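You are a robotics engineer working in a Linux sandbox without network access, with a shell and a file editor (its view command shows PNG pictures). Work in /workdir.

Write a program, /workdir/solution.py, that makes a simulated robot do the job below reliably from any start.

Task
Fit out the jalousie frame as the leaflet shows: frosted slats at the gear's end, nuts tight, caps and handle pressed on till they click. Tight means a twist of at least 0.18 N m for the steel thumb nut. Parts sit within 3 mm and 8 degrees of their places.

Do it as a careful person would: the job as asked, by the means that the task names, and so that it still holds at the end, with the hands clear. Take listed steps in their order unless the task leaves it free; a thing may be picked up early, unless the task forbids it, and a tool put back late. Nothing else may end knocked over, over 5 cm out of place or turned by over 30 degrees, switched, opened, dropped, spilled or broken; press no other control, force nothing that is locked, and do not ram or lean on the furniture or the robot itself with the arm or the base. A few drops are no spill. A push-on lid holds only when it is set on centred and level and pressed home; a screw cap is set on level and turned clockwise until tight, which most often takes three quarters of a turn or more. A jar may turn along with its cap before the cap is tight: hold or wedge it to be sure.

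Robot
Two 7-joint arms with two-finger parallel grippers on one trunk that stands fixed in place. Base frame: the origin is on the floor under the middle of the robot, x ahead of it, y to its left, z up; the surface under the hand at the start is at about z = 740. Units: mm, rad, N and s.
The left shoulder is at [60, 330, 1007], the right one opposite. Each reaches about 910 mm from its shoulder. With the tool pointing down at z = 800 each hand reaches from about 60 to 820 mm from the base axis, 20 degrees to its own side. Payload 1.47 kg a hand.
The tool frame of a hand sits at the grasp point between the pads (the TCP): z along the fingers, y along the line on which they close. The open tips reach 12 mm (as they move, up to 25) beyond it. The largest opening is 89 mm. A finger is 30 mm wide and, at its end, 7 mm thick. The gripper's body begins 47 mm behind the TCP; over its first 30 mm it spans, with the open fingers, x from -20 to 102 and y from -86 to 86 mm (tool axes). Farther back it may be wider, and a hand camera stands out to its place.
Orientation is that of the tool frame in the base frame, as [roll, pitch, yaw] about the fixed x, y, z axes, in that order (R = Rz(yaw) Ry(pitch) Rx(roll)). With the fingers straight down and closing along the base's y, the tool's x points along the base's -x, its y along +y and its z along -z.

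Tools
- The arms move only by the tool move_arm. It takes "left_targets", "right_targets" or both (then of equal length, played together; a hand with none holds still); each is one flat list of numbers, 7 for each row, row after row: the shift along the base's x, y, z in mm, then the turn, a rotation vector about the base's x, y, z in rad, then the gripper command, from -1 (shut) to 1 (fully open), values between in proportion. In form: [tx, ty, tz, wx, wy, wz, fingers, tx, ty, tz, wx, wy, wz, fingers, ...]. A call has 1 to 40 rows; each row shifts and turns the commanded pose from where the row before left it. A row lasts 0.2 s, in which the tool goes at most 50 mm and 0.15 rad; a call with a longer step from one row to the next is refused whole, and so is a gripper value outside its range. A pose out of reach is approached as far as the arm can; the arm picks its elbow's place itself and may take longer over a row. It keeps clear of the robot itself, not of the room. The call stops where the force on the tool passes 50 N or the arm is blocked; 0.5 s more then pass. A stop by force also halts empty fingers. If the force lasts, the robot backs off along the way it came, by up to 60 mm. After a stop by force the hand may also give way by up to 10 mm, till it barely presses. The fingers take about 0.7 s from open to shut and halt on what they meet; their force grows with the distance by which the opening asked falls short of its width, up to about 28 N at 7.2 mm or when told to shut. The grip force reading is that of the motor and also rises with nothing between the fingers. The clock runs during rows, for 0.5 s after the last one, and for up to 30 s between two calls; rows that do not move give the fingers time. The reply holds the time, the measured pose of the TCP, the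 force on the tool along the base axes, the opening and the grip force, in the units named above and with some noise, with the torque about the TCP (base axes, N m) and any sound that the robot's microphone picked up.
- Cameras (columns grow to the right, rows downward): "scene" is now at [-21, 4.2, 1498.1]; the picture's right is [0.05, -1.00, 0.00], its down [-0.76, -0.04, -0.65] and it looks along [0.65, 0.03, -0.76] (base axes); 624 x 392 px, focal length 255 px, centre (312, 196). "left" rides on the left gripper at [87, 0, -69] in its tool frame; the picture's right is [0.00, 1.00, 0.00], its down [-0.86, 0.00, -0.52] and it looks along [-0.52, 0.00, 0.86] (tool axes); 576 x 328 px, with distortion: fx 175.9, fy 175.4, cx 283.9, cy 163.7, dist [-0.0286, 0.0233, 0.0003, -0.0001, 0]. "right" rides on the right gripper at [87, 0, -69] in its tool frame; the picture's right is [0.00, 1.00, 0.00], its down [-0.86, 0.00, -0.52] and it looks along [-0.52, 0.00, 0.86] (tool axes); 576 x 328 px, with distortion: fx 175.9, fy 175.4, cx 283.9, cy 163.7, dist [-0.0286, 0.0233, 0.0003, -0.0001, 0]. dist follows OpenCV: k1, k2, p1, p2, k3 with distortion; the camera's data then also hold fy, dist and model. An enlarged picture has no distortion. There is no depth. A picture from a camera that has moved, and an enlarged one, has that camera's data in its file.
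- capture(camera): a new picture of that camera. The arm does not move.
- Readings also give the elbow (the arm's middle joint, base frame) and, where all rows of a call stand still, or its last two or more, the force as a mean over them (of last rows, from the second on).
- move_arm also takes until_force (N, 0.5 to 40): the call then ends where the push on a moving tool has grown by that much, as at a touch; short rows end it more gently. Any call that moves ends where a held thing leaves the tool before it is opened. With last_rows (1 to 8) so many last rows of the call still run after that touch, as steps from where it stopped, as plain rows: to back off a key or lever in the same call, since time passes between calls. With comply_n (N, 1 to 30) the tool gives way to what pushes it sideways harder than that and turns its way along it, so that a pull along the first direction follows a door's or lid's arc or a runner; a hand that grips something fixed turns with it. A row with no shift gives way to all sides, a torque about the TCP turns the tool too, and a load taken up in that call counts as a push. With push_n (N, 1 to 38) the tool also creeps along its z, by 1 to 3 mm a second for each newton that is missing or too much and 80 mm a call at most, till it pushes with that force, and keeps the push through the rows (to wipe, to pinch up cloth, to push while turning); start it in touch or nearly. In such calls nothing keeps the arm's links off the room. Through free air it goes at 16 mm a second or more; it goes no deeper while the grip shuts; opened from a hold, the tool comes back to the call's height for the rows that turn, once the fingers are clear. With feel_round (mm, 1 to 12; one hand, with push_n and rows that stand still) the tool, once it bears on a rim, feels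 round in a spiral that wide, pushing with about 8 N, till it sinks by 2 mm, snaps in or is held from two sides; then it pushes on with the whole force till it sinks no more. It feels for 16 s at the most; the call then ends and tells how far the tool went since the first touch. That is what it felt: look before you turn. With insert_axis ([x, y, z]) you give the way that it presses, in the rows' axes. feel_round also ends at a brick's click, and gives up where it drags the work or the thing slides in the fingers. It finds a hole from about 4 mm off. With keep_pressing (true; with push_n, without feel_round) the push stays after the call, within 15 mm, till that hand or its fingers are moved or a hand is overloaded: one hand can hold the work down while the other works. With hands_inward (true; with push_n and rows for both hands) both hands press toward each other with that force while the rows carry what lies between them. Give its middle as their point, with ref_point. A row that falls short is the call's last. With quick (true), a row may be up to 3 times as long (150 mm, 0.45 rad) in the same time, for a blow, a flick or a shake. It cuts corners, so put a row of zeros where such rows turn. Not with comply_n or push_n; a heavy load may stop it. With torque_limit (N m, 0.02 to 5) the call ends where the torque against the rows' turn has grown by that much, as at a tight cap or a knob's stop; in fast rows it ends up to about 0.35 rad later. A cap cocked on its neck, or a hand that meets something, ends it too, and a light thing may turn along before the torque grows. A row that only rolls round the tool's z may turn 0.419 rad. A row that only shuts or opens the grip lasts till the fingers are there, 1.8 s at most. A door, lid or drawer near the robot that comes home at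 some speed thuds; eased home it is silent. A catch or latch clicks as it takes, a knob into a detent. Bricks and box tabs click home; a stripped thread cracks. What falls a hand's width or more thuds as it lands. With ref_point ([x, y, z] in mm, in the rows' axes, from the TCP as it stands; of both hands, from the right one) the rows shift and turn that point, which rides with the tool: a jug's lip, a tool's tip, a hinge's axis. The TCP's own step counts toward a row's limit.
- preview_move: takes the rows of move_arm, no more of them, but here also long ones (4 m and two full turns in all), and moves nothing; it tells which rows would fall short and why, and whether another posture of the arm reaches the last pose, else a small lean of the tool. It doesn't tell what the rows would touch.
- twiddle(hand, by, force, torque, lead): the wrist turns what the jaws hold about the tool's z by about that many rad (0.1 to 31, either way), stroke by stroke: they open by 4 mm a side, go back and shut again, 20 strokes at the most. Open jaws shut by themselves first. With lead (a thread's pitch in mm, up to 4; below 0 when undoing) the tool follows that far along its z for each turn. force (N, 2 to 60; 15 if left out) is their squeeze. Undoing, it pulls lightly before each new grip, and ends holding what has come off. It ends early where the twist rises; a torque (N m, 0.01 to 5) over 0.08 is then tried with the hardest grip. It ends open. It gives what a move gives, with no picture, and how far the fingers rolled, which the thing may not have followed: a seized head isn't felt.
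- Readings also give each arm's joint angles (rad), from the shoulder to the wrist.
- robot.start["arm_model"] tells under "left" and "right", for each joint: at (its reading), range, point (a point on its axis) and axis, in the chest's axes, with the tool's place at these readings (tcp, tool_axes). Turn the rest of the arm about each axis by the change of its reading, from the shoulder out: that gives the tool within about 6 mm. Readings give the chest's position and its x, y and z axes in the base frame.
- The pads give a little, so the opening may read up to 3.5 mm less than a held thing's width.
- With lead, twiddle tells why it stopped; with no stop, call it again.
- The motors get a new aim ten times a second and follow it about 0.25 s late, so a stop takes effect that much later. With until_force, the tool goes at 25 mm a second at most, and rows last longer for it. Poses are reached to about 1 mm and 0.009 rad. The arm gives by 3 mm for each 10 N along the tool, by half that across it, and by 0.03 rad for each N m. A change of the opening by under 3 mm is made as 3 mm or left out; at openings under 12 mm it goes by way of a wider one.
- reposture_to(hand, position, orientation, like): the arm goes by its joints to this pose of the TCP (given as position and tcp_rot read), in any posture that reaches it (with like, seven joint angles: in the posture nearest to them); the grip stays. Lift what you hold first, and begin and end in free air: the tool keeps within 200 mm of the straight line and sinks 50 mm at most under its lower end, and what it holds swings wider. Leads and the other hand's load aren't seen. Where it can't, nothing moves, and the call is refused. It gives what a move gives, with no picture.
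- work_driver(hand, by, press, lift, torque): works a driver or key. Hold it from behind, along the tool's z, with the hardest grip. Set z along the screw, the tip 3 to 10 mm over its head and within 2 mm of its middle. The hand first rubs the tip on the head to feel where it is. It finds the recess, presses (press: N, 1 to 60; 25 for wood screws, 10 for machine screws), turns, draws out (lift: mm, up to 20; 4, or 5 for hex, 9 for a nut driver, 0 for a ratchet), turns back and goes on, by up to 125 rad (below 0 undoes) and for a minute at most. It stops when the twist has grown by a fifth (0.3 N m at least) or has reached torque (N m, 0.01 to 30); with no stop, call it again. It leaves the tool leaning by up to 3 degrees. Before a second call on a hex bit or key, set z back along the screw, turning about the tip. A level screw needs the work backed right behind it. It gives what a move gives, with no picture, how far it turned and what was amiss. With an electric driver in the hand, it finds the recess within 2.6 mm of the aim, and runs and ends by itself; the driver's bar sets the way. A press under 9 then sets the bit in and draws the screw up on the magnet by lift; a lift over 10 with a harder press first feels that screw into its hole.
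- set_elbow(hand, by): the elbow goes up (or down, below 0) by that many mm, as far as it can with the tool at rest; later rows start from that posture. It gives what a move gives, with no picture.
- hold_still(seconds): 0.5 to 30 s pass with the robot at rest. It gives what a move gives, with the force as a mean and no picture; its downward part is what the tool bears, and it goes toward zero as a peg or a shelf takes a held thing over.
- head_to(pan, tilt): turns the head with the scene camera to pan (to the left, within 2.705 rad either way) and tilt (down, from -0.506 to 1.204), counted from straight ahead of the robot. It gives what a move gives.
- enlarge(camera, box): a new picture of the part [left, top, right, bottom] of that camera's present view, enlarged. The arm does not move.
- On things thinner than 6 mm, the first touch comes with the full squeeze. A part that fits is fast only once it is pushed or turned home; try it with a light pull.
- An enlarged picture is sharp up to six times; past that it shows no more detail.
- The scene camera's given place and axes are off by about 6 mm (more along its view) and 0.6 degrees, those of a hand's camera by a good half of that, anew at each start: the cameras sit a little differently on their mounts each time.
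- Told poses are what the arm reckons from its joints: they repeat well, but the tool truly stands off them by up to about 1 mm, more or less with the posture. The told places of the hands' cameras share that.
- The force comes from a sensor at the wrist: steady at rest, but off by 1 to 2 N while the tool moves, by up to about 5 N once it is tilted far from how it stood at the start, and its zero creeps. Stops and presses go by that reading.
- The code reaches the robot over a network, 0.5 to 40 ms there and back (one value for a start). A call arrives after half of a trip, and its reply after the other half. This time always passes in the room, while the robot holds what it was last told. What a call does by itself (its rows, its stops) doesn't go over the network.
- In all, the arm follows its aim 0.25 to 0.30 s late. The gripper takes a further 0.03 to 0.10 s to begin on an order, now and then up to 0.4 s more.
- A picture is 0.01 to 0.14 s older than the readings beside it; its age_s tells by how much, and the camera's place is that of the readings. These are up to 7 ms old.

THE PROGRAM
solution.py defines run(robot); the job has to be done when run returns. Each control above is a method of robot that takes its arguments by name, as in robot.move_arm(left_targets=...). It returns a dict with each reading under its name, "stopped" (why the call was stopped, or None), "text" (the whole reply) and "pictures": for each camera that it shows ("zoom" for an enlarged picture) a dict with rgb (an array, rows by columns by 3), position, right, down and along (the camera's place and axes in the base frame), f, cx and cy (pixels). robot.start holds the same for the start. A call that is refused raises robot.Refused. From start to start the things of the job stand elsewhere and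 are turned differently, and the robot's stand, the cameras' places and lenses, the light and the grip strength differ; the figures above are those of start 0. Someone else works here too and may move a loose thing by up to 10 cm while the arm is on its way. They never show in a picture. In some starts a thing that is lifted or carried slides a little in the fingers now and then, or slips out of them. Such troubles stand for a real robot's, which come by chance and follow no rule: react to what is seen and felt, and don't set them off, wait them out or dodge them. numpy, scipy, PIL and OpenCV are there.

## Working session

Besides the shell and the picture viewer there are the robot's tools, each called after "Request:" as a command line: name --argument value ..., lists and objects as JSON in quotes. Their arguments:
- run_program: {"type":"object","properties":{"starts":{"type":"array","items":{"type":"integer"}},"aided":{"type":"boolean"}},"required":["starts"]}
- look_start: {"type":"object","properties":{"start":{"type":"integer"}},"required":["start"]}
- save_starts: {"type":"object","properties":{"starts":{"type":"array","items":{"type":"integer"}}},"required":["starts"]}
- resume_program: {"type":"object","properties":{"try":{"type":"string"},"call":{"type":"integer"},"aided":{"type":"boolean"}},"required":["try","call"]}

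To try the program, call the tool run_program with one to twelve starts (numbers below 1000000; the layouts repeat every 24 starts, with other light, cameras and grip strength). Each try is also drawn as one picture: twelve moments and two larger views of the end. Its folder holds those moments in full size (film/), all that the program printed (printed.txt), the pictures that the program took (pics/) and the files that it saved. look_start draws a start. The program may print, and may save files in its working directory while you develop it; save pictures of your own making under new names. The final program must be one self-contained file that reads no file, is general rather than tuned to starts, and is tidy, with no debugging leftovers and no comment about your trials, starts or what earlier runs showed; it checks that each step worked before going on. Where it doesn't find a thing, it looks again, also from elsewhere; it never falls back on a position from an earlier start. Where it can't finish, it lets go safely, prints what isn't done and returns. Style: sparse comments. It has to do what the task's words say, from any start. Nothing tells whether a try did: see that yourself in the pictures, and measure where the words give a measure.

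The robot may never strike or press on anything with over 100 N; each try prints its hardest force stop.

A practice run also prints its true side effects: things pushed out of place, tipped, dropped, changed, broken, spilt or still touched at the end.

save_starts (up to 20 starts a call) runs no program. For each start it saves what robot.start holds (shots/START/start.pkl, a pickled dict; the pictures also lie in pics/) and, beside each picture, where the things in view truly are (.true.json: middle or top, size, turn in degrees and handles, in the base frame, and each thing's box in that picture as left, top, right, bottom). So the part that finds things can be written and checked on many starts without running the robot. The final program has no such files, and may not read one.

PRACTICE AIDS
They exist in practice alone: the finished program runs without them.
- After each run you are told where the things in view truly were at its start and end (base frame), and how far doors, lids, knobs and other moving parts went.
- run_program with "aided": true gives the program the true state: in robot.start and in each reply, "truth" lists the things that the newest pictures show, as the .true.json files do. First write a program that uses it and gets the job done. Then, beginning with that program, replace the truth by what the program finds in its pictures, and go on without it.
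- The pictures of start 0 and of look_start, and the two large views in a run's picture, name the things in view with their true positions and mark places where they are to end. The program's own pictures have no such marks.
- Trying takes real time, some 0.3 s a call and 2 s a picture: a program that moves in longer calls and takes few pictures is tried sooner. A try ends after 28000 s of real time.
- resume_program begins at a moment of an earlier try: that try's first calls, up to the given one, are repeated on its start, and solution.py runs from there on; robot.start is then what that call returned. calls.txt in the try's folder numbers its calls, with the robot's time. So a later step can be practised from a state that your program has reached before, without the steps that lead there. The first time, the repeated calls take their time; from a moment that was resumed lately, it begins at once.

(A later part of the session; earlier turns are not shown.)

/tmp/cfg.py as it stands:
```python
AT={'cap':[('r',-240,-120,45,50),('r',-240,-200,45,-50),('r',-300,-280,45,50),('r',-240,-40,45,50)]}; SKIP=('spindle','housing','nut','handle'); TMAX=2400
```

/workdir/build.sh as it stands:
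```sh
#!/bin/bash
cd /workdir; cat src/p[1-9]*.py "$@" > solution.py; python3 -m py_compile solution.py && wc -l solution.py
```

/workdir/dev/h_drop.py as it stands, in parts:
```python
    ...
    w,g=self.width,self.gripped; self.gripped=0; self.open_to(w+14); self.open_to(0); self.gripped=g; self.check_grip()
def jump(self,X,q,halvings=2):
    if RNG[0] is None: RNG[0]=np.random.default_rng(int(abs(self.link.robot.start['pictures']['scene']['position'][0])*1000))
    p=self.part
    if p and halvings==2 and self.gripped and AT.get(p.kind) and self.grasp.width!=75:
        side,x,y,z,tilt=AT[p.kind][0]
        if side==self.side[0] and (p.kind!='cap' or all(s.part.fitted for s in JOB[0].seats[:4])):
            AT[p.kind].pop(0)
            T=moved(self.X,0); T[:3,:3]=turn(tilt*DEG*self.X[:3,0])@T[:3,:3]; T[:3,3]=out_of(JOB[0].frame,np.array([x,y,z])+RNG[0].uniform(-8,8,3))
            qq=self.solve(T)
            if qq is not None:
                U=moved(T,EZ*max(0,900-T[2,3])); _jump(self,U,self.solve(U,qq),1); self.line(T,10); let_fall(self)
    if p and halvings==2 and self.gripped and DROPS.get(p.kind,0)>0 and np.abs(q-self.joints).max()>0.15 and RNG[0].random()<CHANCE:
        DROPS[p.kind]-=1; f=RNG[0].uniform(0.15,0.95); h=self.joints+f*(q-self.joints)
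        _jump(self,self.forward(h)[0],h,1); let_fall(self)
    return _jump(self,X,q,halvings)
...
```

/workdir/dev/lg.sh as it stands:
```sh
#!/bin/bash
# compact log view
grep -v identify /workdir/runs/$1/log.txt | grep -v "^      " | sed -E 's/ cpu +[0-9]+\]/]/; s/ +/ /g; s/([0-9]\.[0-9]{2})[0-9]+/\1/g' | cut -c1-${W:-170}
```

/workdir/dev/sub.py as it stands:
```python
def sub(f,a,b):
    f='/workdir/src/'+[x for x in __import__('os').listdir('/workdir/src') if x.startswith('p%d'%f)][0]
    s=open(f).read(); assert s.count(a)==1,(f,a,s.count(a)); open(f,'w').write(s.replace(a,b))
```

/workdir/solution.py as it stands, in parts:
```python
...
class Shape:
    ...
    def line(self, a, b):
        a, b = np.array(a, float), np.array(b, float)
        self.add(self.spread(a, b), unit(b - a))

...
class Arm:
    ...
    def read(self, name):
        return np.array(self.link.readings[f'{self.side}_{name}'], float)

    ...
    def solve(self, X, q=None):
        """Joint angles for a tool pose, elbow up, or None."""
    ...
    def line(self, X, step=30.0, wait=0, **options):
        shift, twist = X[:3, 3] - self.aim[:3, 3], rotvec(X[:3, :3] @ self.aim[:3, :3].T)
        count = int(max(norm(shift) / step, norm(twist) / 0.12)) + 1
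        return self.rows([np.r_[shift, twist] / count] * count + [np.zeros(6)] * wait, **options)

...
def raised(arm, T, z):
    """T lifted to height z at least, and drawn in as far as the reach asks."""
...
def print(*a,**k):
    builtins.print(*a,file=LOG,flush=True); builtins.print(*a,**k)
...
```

```bash
cd /workdir && W=175 dev/lg.sh 032_start115 | sed -n '/===== right cap/,$p' | grep -v "hover\|load\|push\|press\|survey" | head -120; echo; W=175 dev/lg.sh 032_start139 | sed -n '/===== right cap/,$p' | grep "plan\|Trying\|=====\|DROP\|REFUS\|examine cap"
```

```text
[ 545.2 283] ===== right cap 90.0 -145.0
[ 557.0 293] examine cap 0.86 [ 656.12 -306.88 757.77] [-1.58 1.19 -0. ] 0.0
[ 557.0 293] plan cap right final cost 7.0 leans 20/20 w 15 slack 18/6 [ 7. 0. 21.08] [0. 0. 4.] [785.34 -79.63 819.42] [ 0.24 0.24 -0.94]
[ 588.8 302] grip 15.5 15 [-0.23 0.22 0.21] [-0.2 0.1 -0.1]
[ 601.6 308] FORCED DROP cap [473.33 -31.92 767.07]
Trying again: the cap has slipped.
[ 624.8 324] examine cap 0.37 [464.81 1.26 757.12] [-8.22 32.68 5.55] 86.3
[ 624.8 324] plan cap right final cost 5.9 leans 26/60 w 15 slack 18/11 [-7. 0. 21.08] [0. 0. 4.] [791.27 -84.13 818.61] [ 0.22 0.84 -0.5 ]
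Trying again: the cap has moved.
[ 686.3 353] examine handle 0.7 [ 756.97 -439.01 749.65] [-2.52 3.64 0. ] 112.0
[ 696.5 361] examine cap 0.74 [466.64 2.09 747.5 ] [ 1.83 0.84 -9.62] 90.0
[ 696.5 361] plan cap right stage cost 14.0 leans 0/0 w 15 slack 18/11 [-0. 0. 21.08] [0. 0. 1.] [ 545.25 -485.98 768.58] [-0. 0. -1.]
[ 722.8 370] grip 14.8 15 [0.31 0.18 0.11] [ 0. 0.1 -0.2]
[ 732.3 376] FORCED DROP cap [ 472.42 -138.17 771.77]
Trying again: the cap has slipped.
[ 747.8 390] examine cap 0.01 [ 461.37 -147.84 747.5 ] [-10.84 -9.46 -0.01] 90.0
Trying again: the cap is not where it was.
[ 790.9 414] examine handle 0.68 [ 757.01 -438.97 749.65] [-2. 3.66 0. ] 112.0
[ 801.3 422] examine cap 0.86 [ 564.89 -279.11 749. ] [-1.55 1.17 -0. ] 0.0
[ 801.3 422] plan cap right final cost 6.3 leans 50/50 w 15 slack 18/11 [-7. 0. 21.08] [0. 0. 4.] [792.07 -81.13 820.92] [ 0.2 0.74 -0.64]
[ 826.8 431] grip 15.5 15 [0.12 0.28 0.61] [-0.3 0. -0.1]
[ 838.2 437] FORCED DROP cap [ 400.6 -183.62 773.7 ]
Trying again: the cap has slipped.
Trying again: there is no free way.
[ 894.8 467] examine handle 0.7 [ 757.07 -438.98 749.65] [-2.12 3.61 0. ] 112.0
[ 904.8 475] examine cap 0.83 [ 602.3 -333.23 757.77] [-1.44 1.36 -0. ] 0.0
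[ 904.8 475] plan cap right final cost 5.8 leans 20/20 w 15 slack 18/6 [ 7. 0. 21.08] [0. 0. 4.] [785.34 -79.63 819.42] [ 0.24 0.24 -0.94]
[ 935.3 484] grip 15.3 15 [0.32 0.43 0.21] [-0.3 0. -0.2]
[ 947.7 490] FORCED DROP cap [464.47 47.65 772.64]
Trying again: the cap has slipped.
[ 968.1 505] examine cap 0.8 [464.13 48.22 749. ] [-0.25 -0.53 -2.55] 0.0
[ 968.1 505] plan cap right final cost 6.2 leans 50/50 w 15 slack 18/11 [-7. 0. 21.08] [0. 0. 4.] [792.07 -81.13 820.92] [ 0.2 0.74 -0.64]
[ 989.9 514] grip 15.5 15 [-0.13 0.22 -0.09] [-0.5 -0.1 0.1]
[ 996.0 518] < REFUSED reposture_to was refused: it found no way there; nothing moved
[ 996.0 518] < REFUSED reposture_to was refused: it found no way there; nothing moved
[1005.0 524] held 0.78 [-0.1 0.63 -0.21] 1.6 15.5
[1011.2 526] down 0 [-0.05 -0.06 -0. ] [ 0.22 -0.13 1.17] [-0.4 -0.1 0.2] 15.5
[1016.0 531] check 0.82 [ 0.17 -0.09 1.26] [0.11 0.14 0. ]
[1038.8 546] < move_arm {} | heard: snap
[1045.3 552] check 0.8 [-0.06 0.09 0.61] [-0.06 0.04 -0. ]
[1045.3 552] ===== right cap -90.0 -145.0
[1055.9 560] examine cap 0.85 [ 474.06 -240.76 749. ] [-1.62 0.86 0. ] 0.0
[1055.9 560] plan cap right final cost 2.3 leans 0/0 w 15 slack 18/11 [ 0. 0. 19.08] [0. 0. 1.] [615.08 -69.95 818.09] [ 0. 0. -1.]
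[1070.4 569] grip 15.3 15 [ 0.29 -0.15 0.3 ] [-0.4 0.1 -0.3]
[1080.4 577] held 0.76 [0.01 0.29 0.35] -0.4 15.3
[1086.9 579] down 0 [-0.02 0.03 -0. ] [0.12 0.04 1.36] [-0.3 0.1 0.1] 15.3
[1091.5 584] check 0.82 [0.13 0.01 1.18] [-0.02 0.03 0. ]
[1106.3 593] < move_arm {} | heard: snap
[1112.3 599] check 0.79 [ 0. -0.05 0.48] [0.13 0.04 0. ]
[1112.3 599] ===== left cap 90.0 145.0
[1123.0 608] examine cap 0.64 [ 520.48 -121.87 747.5 ] [-1.23 0.49 0. ] 90.0
[1123.0 608] plan cap left final cost 11.5 leans 65/25 w 15 slack 18/11 [-11. 0. 21.08] [0. 0. 4.] [790.02 238.52 816.47] [ 0.11 -0.41 -0.91]
[1141.9 617] grip 14.8 15 [-0.35 0.57 -0.41] [-0.7 -1. 1.6]
[1153.1 625] held 0.57 [-1.09 2.36 -1.12] -1.4 14.8
[1157.4 627] down 0 [-0.02 0.35 0. ] [-1. -0.14 11.3 ] [ 0.5 0.2 -0.1] 14.8
[1159.3 628] down 1 [-0.02 0.35 0. ] [-1.1 0.66 10.2 ] [ 0.9 -0.3 0.3] 14.8
[1177.2 629] down 2 [-0.02 0.35 0. ] [-1.04 0.3 1.2 ] [3.6 3.4 7. ] 14.8
[1182.2 634] check 0.73 [-0.55 -0.2 2.08] [-0.07 -0.16 0. ]
[1205.6 649] < move_arm {} | heard: snap
[1212.1 655] check 0.83 [-0.12 -0.15 0.74] [ 0.07 0.08 -0. ]
[1212.1 655] ===== left cap -90.0 145.0
[1220.3 663] examine cap 0.68 [ 479.18 -146.46 747.5 ] [0.19 1.32 0. ] 90.0
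[1220.3 663] plan cap left stage cost 10.8 leans 0/0 w 15 slack 18/11 [ 0. 0. 21.08] [0. 0. 1.] [464.02 74.99 768.58] [ 0. 0. -1.]
[1249.6 672] grip 14.8 15 [-0.05 0.21 -0.14] [ 0.9 -1.2 -0.1]
[1260.5 680] held 0.76 [-0.64 1.01 -0.08] -0.9 14.8
[1265.2 682] set down [ 0.46 -0.38 -0.12]
[1277.6 694] examine cap 0.76 [466. 75.02 747.5 ] [0.52 0.48 0.12] 90.0
[1277.6 694] plan cap left final cost 8.7 leans 60/30 w 15 slack 18/11 [-11. 0. 21.08] [0. 0. 4.] [614.91 240.57 814.77] [-0. -0.5 -0.87]
[1295.2 703] grip 15.3 15 [-0.32 0.15 -0.19] [-0.5 -0.6 1.3]
[1300.5 707] < REFUSED reposture_to was refused: it found no way there; nothing moved
[1300.5 707] < REFUSED reposture_to was refused: it found no way there; nothing moved
[1309.2 713] held 0.57 [-0.9 2.35 -0.74] -1.9 14.8
[1314.3 715] down 0 [-0.34 -0.17 0. ] [ 0.07 0.96 11.43] [ 0.8 -0.3 -0.2] 14.8
[1315.8 716] down 1 [-0.34 -0.17 0. ] [-0.16 0.87 11.33] [ 0.5 -0.2 0. ] 14.8
[1323.6 717] down 2 [-0.34 -0.17 0. ] [-0.22 1.56 0.26] [ 1.3 -0.2 -2.2] 14.8
[1328.2 722] check 0.76 [ 0.03 -0.01 0.9 ] [-0.21 -0.05 -0. ]
The jalousie is fitted out.

[ 534.9 294] ===== right cap 90.0 -145.0
[ 551.4 303] examine cap 0.8 [ 564.38 -279.71 749. ] [0.14 0.42 0. ] 0.0
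[ 551.4 303] plan cap right final cost 6.2 leans 50/50 w 15 slack 18/11 [-7. 0. 21.08] [0. 0. 4.] [791.45 -82.11 820.77] [ 0.2 0.74 -0.64]
[ 586.9 318] FORCED DROP cap [465.63 -22.93 770.11]
Trying again: the cap has slipped.
[ 602.8 332] examine cap 0.01 [446.8 -44.32 747.5 ] [-18.83 -21.49 -4.09] 90.0
Trying again: the cap is not where it was.
[ 633.4 356] examine cap 0.7 [522.03 -7.01 747.5 ] [-0.55 0.37 0. ] 90.0
[ 643.2 364] examine cap 0.76 [ 601.62 -334.11 757.73] [0.11 0.32 0. ] 0.0
[ 643.2 364] plan cap right final cost 5.6 leans 20/20 w 15 slack 18/6 [ 7. 0. 21.08] [0. 0. 4.] [784.72 -80.6 819.27] [ 0.24 0.24 -0.94]
[ 686.9 379] FORCED DROP cap [ 472.42 -146.44 769.54]
Trying again: the cap has slipped.
[ 705.1 393] examine cap 0.71 [ 480.05 -166.72 747.5 ] [ 7.85 -20.07 -4.07] 90.0
[ 705.1 393] plan cap right stage cost 12.3 leans 65/25 w 15 slack 18/11 [-11. 0. 21.08] [0. 0. 4.] [ 562.2 -490.43 770.46] [-0.41 0.11 -0.91]
[ 736.2 408] FORCED DROP cap [ 380.76 -204.26 770.12]
Trying again: the cap has slipped.
[ 763.1 438] examine cap 0.74 [ 474.03 -241.49 749. ] [0.44 0.03 0. ] 0.0
[ 763.1 438] plan cap right final cost 6.3 leans 50/50 w 15 slack 18/11 [-7. 0. 21.08] [0. 0. 4.] [791.45 -82.11 820.77] [ 0.2 0.74 -0.64]
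[ 798.5 451] < REFUSED reposture_to was refused: it found no way there; nothing moved
[ 798.5 451] < REFUSED reposture_to was refused: it found no way there; nothing moved
Trying again: reposture_to was refused: it found no way there; nothing moved.
[ 823.4 467] examine cap 0.73 [ 474.91 -242.18 749. ] [ 0.12 -0.67 0.07] 0.0
[ 823.4 467] plan cap right final cost 6.3 leans 50/50 w 15 slack 18/11 [-7. 0. 21.08] [0. 0. 4.] [791.45 -82.11 820.77] [ 0.2 0.74 -0.64]
[ 857.7 480] < REFUSED reposture_to was refused: it found no way there; nothing moved
[ 857.7 480] < REFUSED reposture_to was refused: it found no way there; nothing moved
[ 911.3 515] ===== right cap -90.0 -145.0
[ 920.0 523] examine cap 0.7 [522.11 -6.85 747.5 ] [0.08 0.16 0. ] 90.0
[ 920.0 523] plan cap right final cost 10.3 leans 60/30 w 15 slack 7/11 [-11. 0. 21.08] [0. 0. 4.] [614.45 -90.7 814.61] [ 0. 0.5 -0.87]
[ 943.8 536] < REFUSED reposture_to was refused: it found no way there; nothing moved
[ 968.1 555] examine cap 0.76 [613.27 -57.96 797.85] [-1.31 11.26 -6. ] 0.0
[ 975.5 561] examine cap 0.76 [613.19 -57.77 797.86] [-0.08 0.19 0. ] 0.0
[ 975.5 561] plan cap right final cost 6.0 leans 0/0 w 15 slack 18/11 [11. 0. 21.08] [0. 0. 1.] [608.97 -80.15 819.94] [-0. -0. -1.]
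[1046.8 602] ===== left cap 90.0 145.0
[1056.4 610] examine cap 0.65 [ 387.35 -237.93 747.5 ] [-0.51 0.43 -0. ] 90.0
[1056.4 610] plan cap left final cost 10.7 leans 65/25 w 15 slack 18/11 [-11. 0. 21.08] [0. 0. 4.] [789.38 237.8 816.45] [ 0.11 -0.41 -0.91]
[1079.9 623] < REFUSED reposture_to was refused: it found no way there; nothing moved
[1126.1 654] ===== left cap -90.0 145.0
[1137.2 663] examine cap 0.78 [ 655.74 -307.65 757.73] [ 1.89 -0.21 -0. ] 0.0
[1137.2 663] plan cap right stage cost 2.2 leans 0/0 w 15 slack 18/11 [ 0. 0. 19.08] [0. 0. 1.] [424.66 74.6 769.08] [ 0. 0. -1.]
[1185.9 695] examine cap 0.87 [424.18 75.7 749. ] [-0.54 0.5 -0.34] 0.0
[1185.9 695] plan cap left final cost 2.4 leans 0/0 w 15 slack 18/11 [ 0. 0. 19.08] [0. 0. 1.] [614.25 219.71 818.07] [ 0. -0. -1.]
```

```bash
cd /workdir && grep -c "REFUSED" runs/0[23]*/log.txt | grep -v ":0" | tr '\n' ' '; echo; grep -h "Trying again: rep\|no free way\|no place to look" runs/0[23]*/log.txt | sort | uniq -c; W=200 dev/lg.sh 032_start139 | sed -n '/^\[ 763.1/,/^\[ 911/p'; sed -n '444,456p;474,486p' runs/032_start139/calls.txt
```

```text
runs/020_start48/log.txt:1 runs/020_start49/log.txt:3 runs/021_start48/log.txt:2 runs/021_start52/log.txt:3 runs/022_start48/log.txt:2 runs/022_start50/log.txt:6 runs/022_start51/log.txt:2 runs/022_start52/log.txt:5 runs/023_start53/log.txt:8 runs/023_start55/log.txt:7 runs/023_start60/log.txt:8 runs/023_start61/log.txt:5 runs/023_start64/log.txt:2 runs/023_start72/log.txt:3 runs/024_start0/log.txt:2 runs/024_start11/log.txt:2 runs/025_start6/log.txt:3 runs/026_start10/log.txt:4 runs/028_start83/log.txt:7 runs/028_start86/log.txt:4 runs/028_start87/log.txt:5 runs/028_start89/log.txt:4 runs/028_start90/log.txt:5 runs/028_start91/log.txt:1 runs/029_start102/log.txt:13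 runs/029_start103/log.txt:5 runs/029_start109/log.txt:6 runs/029_start96/log.txt:2 runs/030_start109/log.txt:4 runs/031_start100/log.txt:10 runs/031_start104/log.txt:3 runs/031_start105/log.txt:3 runs/031_start112/log.txt:3 runs/031_start115/log.txt:3 runs/031_start126/log.txt:5 runs/032_start115/log.txt:7 runs/032_start139/log.txt:6 
      2 Trying again: reposture_to was refused: it found no way there; nothing moved.
      1 Trying again: there is no free way.
[ 763.1 438] examine cap 0.74 [ 474.03 -241.49 749. ] [0.44 0.03 0. ] 0.0
[ 763.1 438] plan cap right final cost 6.3 leans 50/50 w 15 slack 18/11 [-7. 0. 21.08] [0. 0. 4.] [791.45 -82.11 820.77] [ 0.2 0.74 -0.64]
[ 786.8 443] hover 0.84 [0.19 0.02 0.02] [ 0.07 -0.11 0. ]
[ 793.1 447] grip 15.0 15 [ 0.36 -0.36 -0. ] [-0.5 0.2 -1.8]
[ 795.5 449] load -0.1
[ 798.5 451] < REFUSED reposture_to was refused: it found no way there; nothing moved
[ 798.5 451] < REFUSED reposture_to was refused: it found no way there; nothing moved
Trying again: reposture_to was refused: it found no way there; nothing moved.
[ 823.4 467] examine cap 0.73 [ 474.91 -242.18 749. ] [ 0.12 -0.67 0.07] 0.0
[ 823.4 467] plan cap right final cost 6.3 leans 50/50 w 15 slack 18/11 [-7. 0. 21.08] [0. 0. 4.] [791.45 -82.11 820.77] [ 0.2 0.74 -0.64]
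[ 846.0 472] hover 0.84 [0.21 0.27 0.02] [ 0.08 -0.12 -0. ]
[ 852.4 476] grip 15.0 15 [-0.23 0.18 0.4 ] [-0.4 0.6 -2. ]
[ 854.7 478] load 0.3
[ 857.7 480] < REFUSED reposture_to was refused: it found no way there; nothing moved
[ 857.7 480] < REFUSED reposture_to was refused: it found no way there; nothing moved
[ 867.8 486] held 0.71 [ 0.43 -0.08 -0.22] 1.5 15.0
[ 874.1 488] down 0 [ 0.48 0.22 -0. ] [0.13 0.02 1.19] [-0.5 0.9 -1.2] 15.0
[ 879.8 493] check 0.78 [ 0.03 -0.07 0.97] [ 0.12 0.02 -0. ]
[ 888.5 498] press [ 0.41 0.11 -0.91] [0.88 0.23 0.42] 607.96
[ 904.6 509] < move_arm {} | heard: snap
[ 904.6 509] push 10 [ 4.87 2.45 28.2 ] 8.2 [-4.4 -1.1 25.6]
[ 911.3 515] check 0.71 [-0. 0.03 -0.27] [-0.04 -0.04 0. ]
444 788.6 s move_arm
445 789.8 s move_arm
446 791.8 s move_arm
447 793.1 s move_arm
448 794.5 s move_arm
449 795.5 s hold_still
450 797.1 s move_arm
451 798.5 s move_arm
452 799.6 s reposture_to
453 800.8 s move_arm
454 802.2 s move_arm
455 808.2 s move_arm
456 809.5 s move_arm
474 848.8 s move_arm
475 850.8 s move_arm
476 852.4 s move_arm
477 853.7 s move_arm
478 854.7 s hold_still
479 856.3 s move_arm
480 857.7 s move_arm
481 860.2 s reposture_to
482 862.6 s reposture_to
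483 865.4 s reposture_to
484 866.8 s move_arm
485 867.8 s hold_still
486 867.8 s enlarge
```

```bash
cd /workdir && cat > /tmp/e3.py <<'E'
from sub import sub
sub(3, "def jump(self, X, q, halvings=2):", "def jump(self, X, q, halvings=3):")
E
PYTHONPATH=dev python3 /tmp/e3.py && sed -i "s/halvings=2/halvings=3/; s/halvings==2/halvings==3/g; s/all(s.part.fitted for s in JOB\[0\].seats\[:4\])/all(s.part and s.part.fitted for s in JOB[0].seats if s.kind=='slat')/; s/self.solve(U,qq),1)/self.solve(U,qq),2)/; s/self.forward(h)\[0\],h,1)/self.forward(h)[0],h,2)/" dev/h_drop.py && echo "AT={'cap':[('r',-240,-120,45,55),('r',-240,-220,45,-55),('r',-300,-300,45,55)]}; SKIP=('slat','spindle','housing','nut','handle'); TMAX=1700; STEEPEST['cap']=22" > /tmp/cfg.py; ./build.sh dev/h_log.py dev/h_drop.py /tmp/cfg.py
```

```text
2103 solution.py
```

Request:
run_program --starts '[129,131]'

```text
start 129: the program ran to its end; ended at 983 s after 618 calls; force stops 1, the hardest at 127 N; side effects: none; picture: runs/033_start129/film.png
truly, at the start (base frame, mm): frosted glass slat middle [609.0, 312.0, 789.0], turned -111.0 degrees; frosted glass slat middle [702.0, 276.0, 789.0], turned -111.0 degrees; green glass slat middle [562.0, 330.0, 789.0], turned -111.0 degrees; green glass slat middle [656.0, 294.0, 789.0], turned -111.0 degrees; link bar middle [685.0, -317.0, 760.0], turned -90.0 degrees; link bar middle [685.0, -369.0, 760.0], turned -90.0 degrees; worm spindle middle [880.0, -330.0, 768.0], turned 12.0 degrees; gear housing middle [750.0, -420.0, 762.0], turned -90.0 degrees; keeper cap middle [607.0, -420.0, 758.0], turned -90.0 degrees; keeper cap middle [466.0, -371.0, 749.0], turned 95.0 degrees; keeper cap middle [607.0, -470.0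, 758.0], turned -90.0 degrees; keeper cap middle [556.0, -568.0, 749.0], turned 37.0 degrees; steel thumb nut middle [650.0, -420.0, 765.0], turned -90.0 degrees; steel thumb nut middle [678.0, -524.0, 751.0], turned -39.0 degrees; tee handle middle [682.0, -596.0, 750.0], turned -41.0 degrees; slat holder middle [632.0, 303.0, 761.0], turned -111.0 degrees
truly, at the end (base frame, mm): frosted glass slat middle [609.0, 312.0, 789.0], turned -111.0 degrees; frosted glass slat middle [702.0, 276.0, 789.0], turned -111.0 degrees; green glass slat middle [562.0, 330.0, 789.0], turned -111.0 degrees; green glass slat middle [656.0, 294.0, 789.0], turned -111.0 degrees; link bar middle [655.0, -170.0, 784.0], turned -90.0 degrees; link bar middle [654.0, 120.0, 784.0], turned 90.0 degrees; worm spindle middle [880.0, -330.0, 768.0], turned 12.0 degrees; gear housing middle [750.0, -420.0, 762.0], turned -90.0 degrees; keeper cap middle [745.0, 120.0, 798.0], turned 75.0 degrees; keeper cap middle [565.0, -170.0, 798.0], turned 111.0 degrees; keeper cap middle [565.0, 120.0, 798.0], turned 28.0 degrees; keeper cap middle [745.0, -170.0, 798.0], turned -19.0 degrees; steel thumb nut middle [650.0, -420.0, 765.0], turned -90.0 degrees; steel thumb nut middle [678.0, -524.0, 751.0], turned -39.0 degrees; tee handle middle [682.0, -596.0, 750.0], turned -41.0 degrees
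Trying again: the cap has slipped.
Trying again: the cap is not where it was.
Trying again: the cap was missed.
Trying again: the cap has slipped.
Trying again: the cap has slipped.
The jalousie is fitted out.

start 131: the program crashed; ended at 542 s after 300 calls; force stops 0; side effects: vent keeper is still touched; picture: runs/033_start131/film.png
truly, at the start (base frame, mm): frosted glass slat middle [607.0, 386.0, 789.0], turned -71.0 degrees; frosted glass slat middle [702.0, 419.0, 789.0], turned -71.0 degrees; green glass slat middle [560.0, 370.0, 789.0], turned -71.0 degrees; green glass slat middle [654.0, 403.0, 789.0], turned -71.0 degrees; link bar middle [680.0, -201.0, 760.0], turned -85.0 degrees; link bar middle [684.0, -253.0, 760.0], turned -85.0 degrees; worm spindle middle [884.0, -432.0, 768.0], turned -123.0 degrees; gear housing middle [698.0, -490.0, 753.0], turned 36.0 degrees; keeper cap middle [611.0, -311.0, 758.0], turned -85.0 degrees; keeper cap middle [471.0, -200.0, 749.0], turned 110.0 degrees; keeper cap middle [622.0, -366.0, 758.0], turned -133.0 degrees; keeper cap middle [411.0, -303.0, 749.0], turned -156.0 degrees; steel thumb nut middle [654.0, -307.0, 765.0], turned -85.0 degrees; steel thumb nut middle [658.0, -357.0, 765.0], turned -85.0 degrees; tee handle middle [716.0, -366.0, 759.0], turned -4.0 degrees; slat holder middle [631.0, 395.0, 761.0], turned -71.0 degrees
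truly, at the end (base frame, mm): frosted glass slat middle [607.0, 386.0, 789.0], turned -71.0 degrees; frosted glass slat middle [702.0, 419.0, 789.0], turned -71.0 degrees; green glass slat middle [560.0, 370.0, 789.0], turned -71.0 degrees; green glass slat middle [654.0, 403.0, 789.0], turned -71.0 degrees; link bar middle [654.0, -70.0, 784.0], turned -90.0 degrees; link bar middle [656.0, 220.0, 784.0], turned 90.0 degrees; worm spindle middle [884.0, -432.0, 768.0], turned -123.0 degrees; gear housing middle [698.0, -490.0, 753.0], turned 36.0 degrees; keeper cap middle [611.0, -311.0, 758.0], turned -85.0 degrees; keeper cap middle [393.0, -117.0, 747.0], turned -44.0 degrees; keeper cap middle [622.0, -366.0, 758.0], turned -133.0 degrees; keeper cap middle [412.0, -302.0, 847.0], turned -155.0 degrees; steel thumb nut middle [654.0, -307.0, 765.0], turned -85.0 degrees; steel thumb nut middle [658.0, -357.0, 765.0], turned -85.0 degrees; tee handle middle [716.0, -366.0, 759.0], turned -4.0 degrees; fittings board middle [687.0, -279.0, 751.0], turned -85.0 degrees
Trying again: the cap has slipped.
Trying again: the cap has slipped.
Traceback (most recent call last):
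  File "solution.py", line 2029, in run
    job.work_on(seat)
    ~~~~~~~~~~~^^^^^^
  File "solution.py", line 2099, in work_on
    if seat in self.seats: _work(self,seat)
                           ~~~~~^^^^^^^^^^^
  File "solution.py", line 2006, in work_on
    self.advance(arm, part, goals)
    ~~~~~~~~~~~~^^^^^^^^^^^^^^^^^^
  File "solution.py", line 1923, in advance
    self.insert(arm, place)
    ~~~~~~~~~~~^^^^^^^^^^^^
  File "solution.py", line 1696, in insert
    self.travel(arm, hover, place.q)
    ~~~~~~~~~~~^^^^^^^^^^^^^^^^^^^^^
  File "solution.py", line 1305, in travel
    or arm.jump(B, qb) or z > T[2, 3] and arm.line(T, 15))
       ~~~~~~~~^^^^^^^
  File "solution.py", line 2082, in jump
    U=moved(T,EZ*max(0,900-T[2,3])); _jump(self,U,self.solve(U,qq),2); self.line(T,10); let_fall(self)
                                     ~~~~~^^^^^^^^^^^^^^^^^^^^^^^^^^^
  File "solution.py", line 949, in jump
    orientation=angles.tolist(), like=q.tolist())
                                      ^^^^^^^^
AttributeError: 'NoneType' object has no attribute 'tolist'
```

```bash
cd /workdir && W=330 dev/lg.sh 033_start129 | sed -n '/===== right cap/,$p' | grep -v "survey" | head -130
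```

```text
[ 331.5 176] ===== right cap 90.0 -145.0
[ 352.1 185] examine cap 0.87 [ 465.4 -370.82 749. ] [-0.13 0.78 0. ] 0.0
[ 352.1 185] plan cap right final cost 2.9 leans 5/5 w 15 slack 18/11 [ 7. 0. 21.08] [0. 0. 1.] [ 742.09 -177.74 819.48] [ 0.02 0.08 -1. ]
[ 366.6 190] hover 0.8 [-0.28 0.07 0.04] [ 0.03 0.01 -0. ]
[ 372.7 194] grip 14.8 15 [ 0.48 0.18 -0.23] [0. 0.1 0.3]
[ 375.1 196] load 0.3
[ 378.2 198] < REFUSED reposture_to was refused: it found no way there; nothing moved
[ 379.6 199] < reposture_to {'hand': 'right'} | stops so far: 1, the hardest at 127 N / stopped (right hand): the force on the tool passed its limit at 127 N (the readings are from after the stop); the commanded pose is now the measured one
[ 385.0 200] FORCED DROP cap [ 426.74 -123.89 778.55]
Trying again: the cap has slipped.
[ 403.0 214] examine cap 0.01 [ 405.09 -145.74 747.5 ] [-21.64 -21.75 -3.8 ] 90.0
Trying again: the cap is not where it was.
[ 423.4 238] examine cap 0.74 [ 485.49 -159.29 747.5 ] [-1.04 0.3 -1.5 ] 90.0
[ 423.4 238] plan cap right stage cost 22.8 leans 65/25 w 15 slack 12/11 [-11. 0. 21.08] [0. 0. 4.] [407.53 68.82 770.46] [-0.3 -0.3 -0.91]
[ 433.6 243] hover 0.69 [ 0.05 -0.14 0.02] [0.02 0.13 0.08]
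[ 439.8 247] grip 0.0 15 [0.2 0.21 0.27] [-0.2 0. 0.3]
Trying again: the cap was missed.
[ 453.8 258] examine cap 0.79 [ 500.75 -169.41 747.5 ] [15.21 -9.98 -0.02] 90.0
[ 453.8 258] plan cap right stage cost 20.8 leans 0/0 w 18 slack 7/11 [11. 0. 21.1] [0. 0. 0.] [384.65 49.98 768.6 ] [-0. -0. -1.]
[ 464.6 263] hover 0.69 [-0.05 0.31 -0. ] [-0.01 -0. -0.42]
[ 470.5 267] grip 18.0 18 [-0.05 -0.01 -0.3 ] [0.1 0.2 0.6]
[ 472.9 269] load -0.1
[ 480.1 273] FORCED DROP cap [ 431.49 -262.99 770.8 ]
Trying again: the cap has slipped.
[ 504.4 303] examine cap 0.83 [ 555.75 -567.4 749. ] [-0.26 0.68 0. ] 0.0
[ 504.4 303] plan cap right final cost 2.9 leans 5/5 w 15 slack 18/11 [ 7. 0. 21.08] [0. 0. 1.] [ 742.09 -177.74 819.48] [ 0.02 0.08 -1. ]
[ 516.1 308] hover 0.81 [-0.19 0.49 0.05] [0.01 0. 0. ]
[ 522.1 312] grip 15.7 15 [-0.05 0.42 -0.04] [-0.2 0.2 0.1]
[ 524.5 314] load 0.6
[ 531.5 318] FORCED DROP cap [ 354.66 -309.65 769.12]
Trying again: the cap has slipped.
[ 553.2 331] examine cap 0.84 [ 346.9 -299.42 749. ] [-7.74 10.33 -2.31] 0.0
[ 553.2 331] plan cap right final cost 3.2 leans 10/10 w 15 slack 18/11 [ 0. 0. 21.08] [0. 0. 1.] [ 744.37 -172.89 819.85] [-0. 0.17 -0.98]
[ 570.8 335] hover 0.8 [-0.43 0.23 0.07] [-0.01 0.04 0. ]
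[ 576.9 339] grip 14.8 15 [0.27 0.44 0.67] [0.4 0.2 0.3]
[ 579.3 341] load -0.2
[ 586.5 347] held 0.67 [ 0.12 -0.43 0.01] -0.2 14.8
[ 592.9 349] down 0 [ 0.67 -0.5 0. ] [-0.29 0.48 1.28] [0.1 1. 0.9] 14.8
[ 597.5 354] check 0.81 [-0.16 -0.02 1.52] [0.06 0.05 0. ]
[ 604.9 358] press [ 0.09 0. -1. ] [1. 0. 0.09] 614.22
[ 615.5 365] < move_arm {} | heard: snap / stops so far: 1, the hardest at 127 N
[ 615.5 365] push 6 [ 3.15 0.8 16.5 ] 7.4 [-4.2 -1.1 19.4]
[ 621.7 371] check 0.84 [0.03 0.03 0.32] [0.02 0.06 0. ]
[ 621.7 371] ===== right cap -90.0 -145.0
[ 634.5 379] examine cap 0.74 [ 431.06 -266.56 747.5 ] [-0.2 0.47 -0. ] 90.0
[ 634.5 379] plan cap right stage cost 12.3 leans 65/25 w 15 slack 18/11 [-11. 0. 21.08] [0. 0. 4.] [ 511.06 -593.88 770.46] [-0.37 0.21 -0.91]
[ 642.7 384] hover 0.75 [ 0.03 -0.37 0.02] [-0.12 -0.04 -0.11]
[ 648.8 388] grip 14.8 15 [-0.43 0.52 -0.34] [0.1 0.3 0. ]
[ 651.1 390] load 0.3
[ 660.1 396] held 0.54 [-5.39 3.16 -0.77] -2.8 14.8
[ 665.3 398] set down [ 0.33 -0.32 -1.57]
[ 678.8 410] examine cap 0.8 [ 499. -587.78 749. ] [ 3.89 -2.99 -1.34] 0.0
[ 678.8 410] plan cap right final cost 2.4 leans 0/0 w 15 slack 18/11 [ 0. 0. 19.08] [0. 0. 1.] [ 564.37 -169.38 818.17] [-0. 0. -1.]
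[ 686.9 415] hover 0.85 [0.54 0.22 0.03] [ 0.02 0. -0. ]
[ 693.2 419] grip 14.8 15 [ 0.36 -0.14 0.19] [0.4 0.2 0.4]
[ 695.6 421] load 0.2
[ 703.1 427] held 0.73 [-0.57 -0.09 -0.14] -0.1 14.8
[ 707.8 429] down 0 [ 0.06 -0.27 -0. ] [0.22 0.2 9.99] [-0.2 -0.2 -0.1] 14.8
[ 710.8 430] down 1 [ 0.06 -0.27 -0. ] [ 0.32 -0.2 1.39] [0.1 0. 0.4] 14.8
[ 715.5 435] check 0.83 [0.24 0.03 1.31] [0.01 0.1 0. ]
[ 723.4 439] press [ 0. 0. -1.] [1. 0. 0.] 459.61
[ 733.6 446] < move_arm {} | heard: snap / stops so far: 1, the hardest at 127 N
[ 733.6 446] push 6 [ 4.17 1.4 16.6 ] 7.4 [-4.5 -2.1 24.2]
[ 739.9 452] check 0.8 [0.03 0.14 0.04] [ 0.07 0.16 -0. ]
[ 739.9 452] ===== left cap 90.0 145.0
[ 747.9 460] examine cap 0.73 [ 606.71 -419.82 757.75] [ 1.2 -0.66 0. ] 0.0
[ 747.9 460] plan cap right stage cost 2.3 leans 0/0 w 15 slack 18/11 [ 0. 0. 19.08] [0. 0. 1.] [414.24 -24.51 769.08] [ 0. 0. -1.]
[ 757.4 465] hover 0.77 [-0.11 0.58 0.01] [0.03 0.04 0. ]
[ 763.6 469] grip 14.8 15 [ 0.39 -0.24 -0.23] [ 0.1 -0.1 0.5]
[ 766.0 471] load -0.2
[ 772.8 477] held 0.73 [-0.43 0.6 0.48] 0.0 14.8
[ 777.8 479] set down [-0.47 0.36 0.03]
[ 792.7 491] examine cap 0.85 [412.74 -24.29 749. ] [-1.1 -0.09 -0.03] 0.0
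[ 792.7 491] plan cap left final cost 3.5 leans 5/5 w 15 slack 18/11 [ 7. 0. 21.08] [0. 0. 1.] [739.39 126.94 819.29] [ 0.04 -0.08 -1. ]
[ 802.7 492] < REFUSED reposture_to was refused: it found no way there; nothing moved
[ 808.5 497] hover 0.77 [ 0.34 -0.35 -0.01] [ 0.07 -0.08 0. ]
[ 814.6 501] grip 15.7 15 [ 0.05 0.03 -0.39] [-0.4 0.4 -0.4]
[ 817.0 503] load 0.1
[ 824.1 509] held 0.61 [-1.35 0.2 1.15] -0.0 15.7
[ 830.5 511] down 0 [-0.04 0.64 0. ] [ 0.15 -1.13 2.69] [0.1 0.2 0.4] 15.7
[ 836.0 516] check 0.79 [-0.21 -0.13 1.59] [ 0.13 0.07 -0. ]
[ 842.6 520] press [ 0.17 0. -0.98] [0.98 0. 0.17] 610.59
[ 853.0 527] < move_arm {} | heard: snap / stops so far: 1, the hardest at 127 N
[ 853.0 527] push 6 [ 2.6 -1.23 16.7 ] 7.9 [-4.3 1.6 17.3]
[ 859.6 533] check 0.79 [-0.02 -0.16 0.57] [ 0.07 0.19 -0. ]
[ 859.6 533] ===== left cap -90.0 145.0
[ 871.6 542] examine cap 0.75 [ 606.72 -469.84 757.75] [ 1.11 -0.7 0. ] 0.0
[ 871.6 542] plan cap right stage cost 2.3 leans 0/0 w 15 slack 18/11 [ 0. 0. 19.08] [0. 0. 1.] [414.24 -24.51 769.08] [ 0. 0. -1.]
[ 881.0 547] hover 0.79 [-0.42 0.58 0.03] [0.04 0.06 0. ]
[ 887.2 551] grip 15.1 15 [ 0.09 0.07 -0.15] [ 0.1 -0.4 0.3]
[ 889.6 553] load 0.0
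[ 896.5 559] held 0.75 [-0.54 0.48 0.19] -0.0 15.1
[ 901.5 561] set down [ 0.21 -0.08 -0.14]
[ 918.1 574] examine cap 0.82 [413.64 -24.86 749. ] [-0.8 -0.34 0.14] 0.0
[ 918.1 574] plan cap left final cost 2.6 leans 0/0 w 15 slack 18/11 [ 0. 0. 19.08] [0. 0. 1.] [563.78 119.67 817.99] [-0. -0. -1.]
[ 929.0 579] hover 0.79 [ 0.6 -0.05 -0.01] [ 0.11 -0.05 0. ]
[ 935.2 583] grip 14.8 15 [-0.02 -0.25 -0.57] [-0.1 0.2 -0.9]
[ 937.6 585] load 0.2
[ 944.9 591] held 0.68 [-1.19 0.07 0.43] -0.9 14.8
[ 949.7 593] down 0 [ 0.1 0.01 -0. ] [ 0.16 -0.37 11.11] [-0.4 -0.1 -1. ] 14.8
[ 952.8 594] down 1 [ 0.1 0.01 -0. ] [ 0.36 -0.5 1.91] [-0.3 0. -0.1] 14.8
[ 957.5 599] check 0.75 [ 0.2 -0.01 1.59] [ 0.22 0.12 -0. ]
[ 965.2 603] press [ 0. 0. -1.] [1. 0. 0.] 475.84
[ 974.2 609] < move_arm {} | heard: snap / stops so far: 1, the hardest at 127 N
[ 974.2 609] push 5 [ 3.02 -1.5 13.7 ] 7.5 [-5.8 1.6 21.6]
[ 980.2 615] check 0.73 [ 0.04 -0.15 -0.06] [ 0.12 0.11 -0. ]
The jalousie is fitted out.
```

```bash
cd /workdir && cat > /tmp/e4.py <<'E'
from sub import sub
sub(5, """                if arm.line(raised(arm, arm.aim, 980), 10, until_force=15) or arm.jump(arm.home, arm.solve(arm.home)):
                    raise
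""", """                # With no way known to be free, the arm feels its way.
                if any(arm.line(X, 10, until_force=15) for X in (raised(arm, arm.aim, 1000), arm.home)):
                    raise
""")
E
PYTHONPATH=dev python3 /tmp/e4.py; grep -n "\.jump(" src/*.py; cat dev/strip.py; cp -r src dev/src_033; python3 dev/strip.py solution.py; wc solution.py; awk 'length>120{print FILENAME":"FNR": "length}' solution.py; grep -n "note\|dump" solution.py
```

```text
src/p3_arm.py:158:            return self.jump(self.forward(half)[0], half, halvings - 1) or self.jump(X, q, halvings - 1)
src/p5_scene.py:60:        stopped = (z > arm.aim[2, 3] and arm.line(A) or by_home and arm.jump(arm.home, home)
src/p5_scene.py:61:                   or arm.jump(B, qb) or z > T[2, 3] and arm.line(T, 15))
import ast,glob,sys
src=''.join(open(f).read() for f in sorted(glob.glob('/workdir/src/p[1-9]*.py')))
tree=ast.parse(src); drop=set()
def isdbg(n):
    if isinstance(n,ast.IfExp): n=n.body
    return isinstance(n,ast.Call) and isinstance(n.func,ast.Attribute) and n.func.attr in('note','dump')
for n in ast.walk(tree):
    if isinstance(n,ast.Expr) and isdbg(n.value): drop|=set(range(n.lineno,n.end_lineno+1))
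out=''.join(l for i,l in enumerate(src.splitlines(True),1) if i not in drop)
ast.parse(out)
assert '.note(' not in out and '.dump(' not in out
open(sys.argv[1],'w').write(out); print(len(out.splitlines()),'lines; longest',max(map(len,out.splitlines())))
2009 lines; longest 132
 2009 13306 97650 solution.py
solution.py:700: 122
solution.py:1408: 121
solution.py:1417: 122
solution.py:1514: 122
solution.py:1529: 123
solution.py:1657: 123
solution.py:1907: 132
```

```bash
cd /workdir && cat > dev/unused.py <<'E'
import ast,sys,collections
src=open(sys.argv[1]).read(); t=ast.parse(src)
for f in ast.walk(t):
    if isinstance(f,ast.FunctionDef):
        st={n.id for n in ast.walk(f) if isinstance(n,ast.Name) and isinstance(n.ctx,ast.Store)}|{a.arg for a in f.args.args}
        ld={n.id for n in ast.walk(f) if isinstance(n,ast.Name) and isinstance(n.ctx,ast.Load)}
        u=st-ld-{'_','self'}
        if u: print('local',f.name,u)
ld=collections.Counter([n.id for n in ast.walk(t) if isinstance(n,ast.Name) and isinstance(n.ctx,ast.Load)]+[n.attr for n in ast.walk(t) if isinstance(n,ast.Attribute) and isinstance(n.ctx,ast.Load)])
for n in ast.walk(t):
    if isinstance(n,(ast.FunctionDef,ast.ClassDef)) and not ld[n.name] and n.name not in('__init__','run'): print('def',n.name)
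    if isinstance(n,ast.Attribute) and isinstance(n.ctx,ast.Store) and not ld[n.attr]: print('attr',n.attr)
for n in t.body:
    if isinstance(n,ast.Assign):
        for m in ast.walk(n):
            if isinstance(m,ast.Name) and isinstance(m.ctx,ast.Store) and not ld[m.id]: print('global',m.id)
E
python3 dev/unused.py solution.py; for n in 700 1408 1417 1514 1529 1657 1907; do sed -n ${n}p solution.py; done; grep -c "^ *#" solution.py; grep -n "^ *#" solution.py
```

```text
local advance {'rise', 'cost'}
    return [Y @ pose([0, 0, z]) for Y in (X, swapped) for z in ((0, -3, 3, -6, 6, -9, 9) if abs(X[2, 2]) < 0.8 else (0,))]
                and not any(runs_into(part.kind, part.X, *solid) for solid in solids if solid[0] is not FINE['spindle']))
            part.frosted = frosted(X, photos, blockers) if part.slotted else any(p.lost and p.frosted for p in self.parts)
        spots = [(out_of(self.frame, np.array([x, y, 0])), 380) for x in (-280, -40, 200) for y in (-480, -160, 160, 480)]
        for offsets in (((0, 90, 330), (-110, -90, 320)), ((0, -90, 330), (-110, 90, 320)), ((0, 0, 380), (-200, 0, 300))):
            Y = refine(part.shape, Y, [photo], [1, 0.7, 2], [0.015, 0.06, 0.015], (4, 3, 2, 1.5, 1, 1), others, axes=level)
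        rack = refine(RACK, rack, [photo], [4, 4, 0.1], [1e-3, 1e-3, 0.03], (6, 4, 3, 2, 1.5), [(p.shape, p.X) for p in self.parts])
24
23:# Geometry. Poses are 4 x 4 matrices.
202:# Models. Fixtures have their origin on the table, parts in their middle.
354:# Vision
356:# From this level on the red of a picture is cut off.
577:# The tilts at which parts come to rest, and how far they have rolled then.
582:# These stay upright unless they are dropped.
641:    # Bright metal mirrors the table, which hides its colour and some of its edges.
799:# Arms
1005:# Planning
1071:# Where the pads hold a part: middle, closing axis, width, depths behind the tips, cost.
1246:# Moving about and finding things
1250:# The part of the table that is searched, seen from the frame.
1252:# Where a rack and a board hold the long parts.
1313:                # With no way known to be free, the arm feels its way.
1330:            # Between the slats the sight is free only along them.
1553:            # Slats in the rack move together.
1561:# The job
1563:# Heights over the table: of a part's middle when it is home, and of the top of what takes it.
1567:# The tilts and rolls at which an overturned part, once let go, falls the better way.
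1570:# Where a slat is passed from hand to hand.
1805:            # When a cap is stood up, the fingertips meet the table just before it does.
1824:        # One of the skews lines a lying part up with the frame.
1891:        # A light pull tells whether a part on its seat has already taken hold.
1964:            # At the edge of reach a slat may go in leaning.
```

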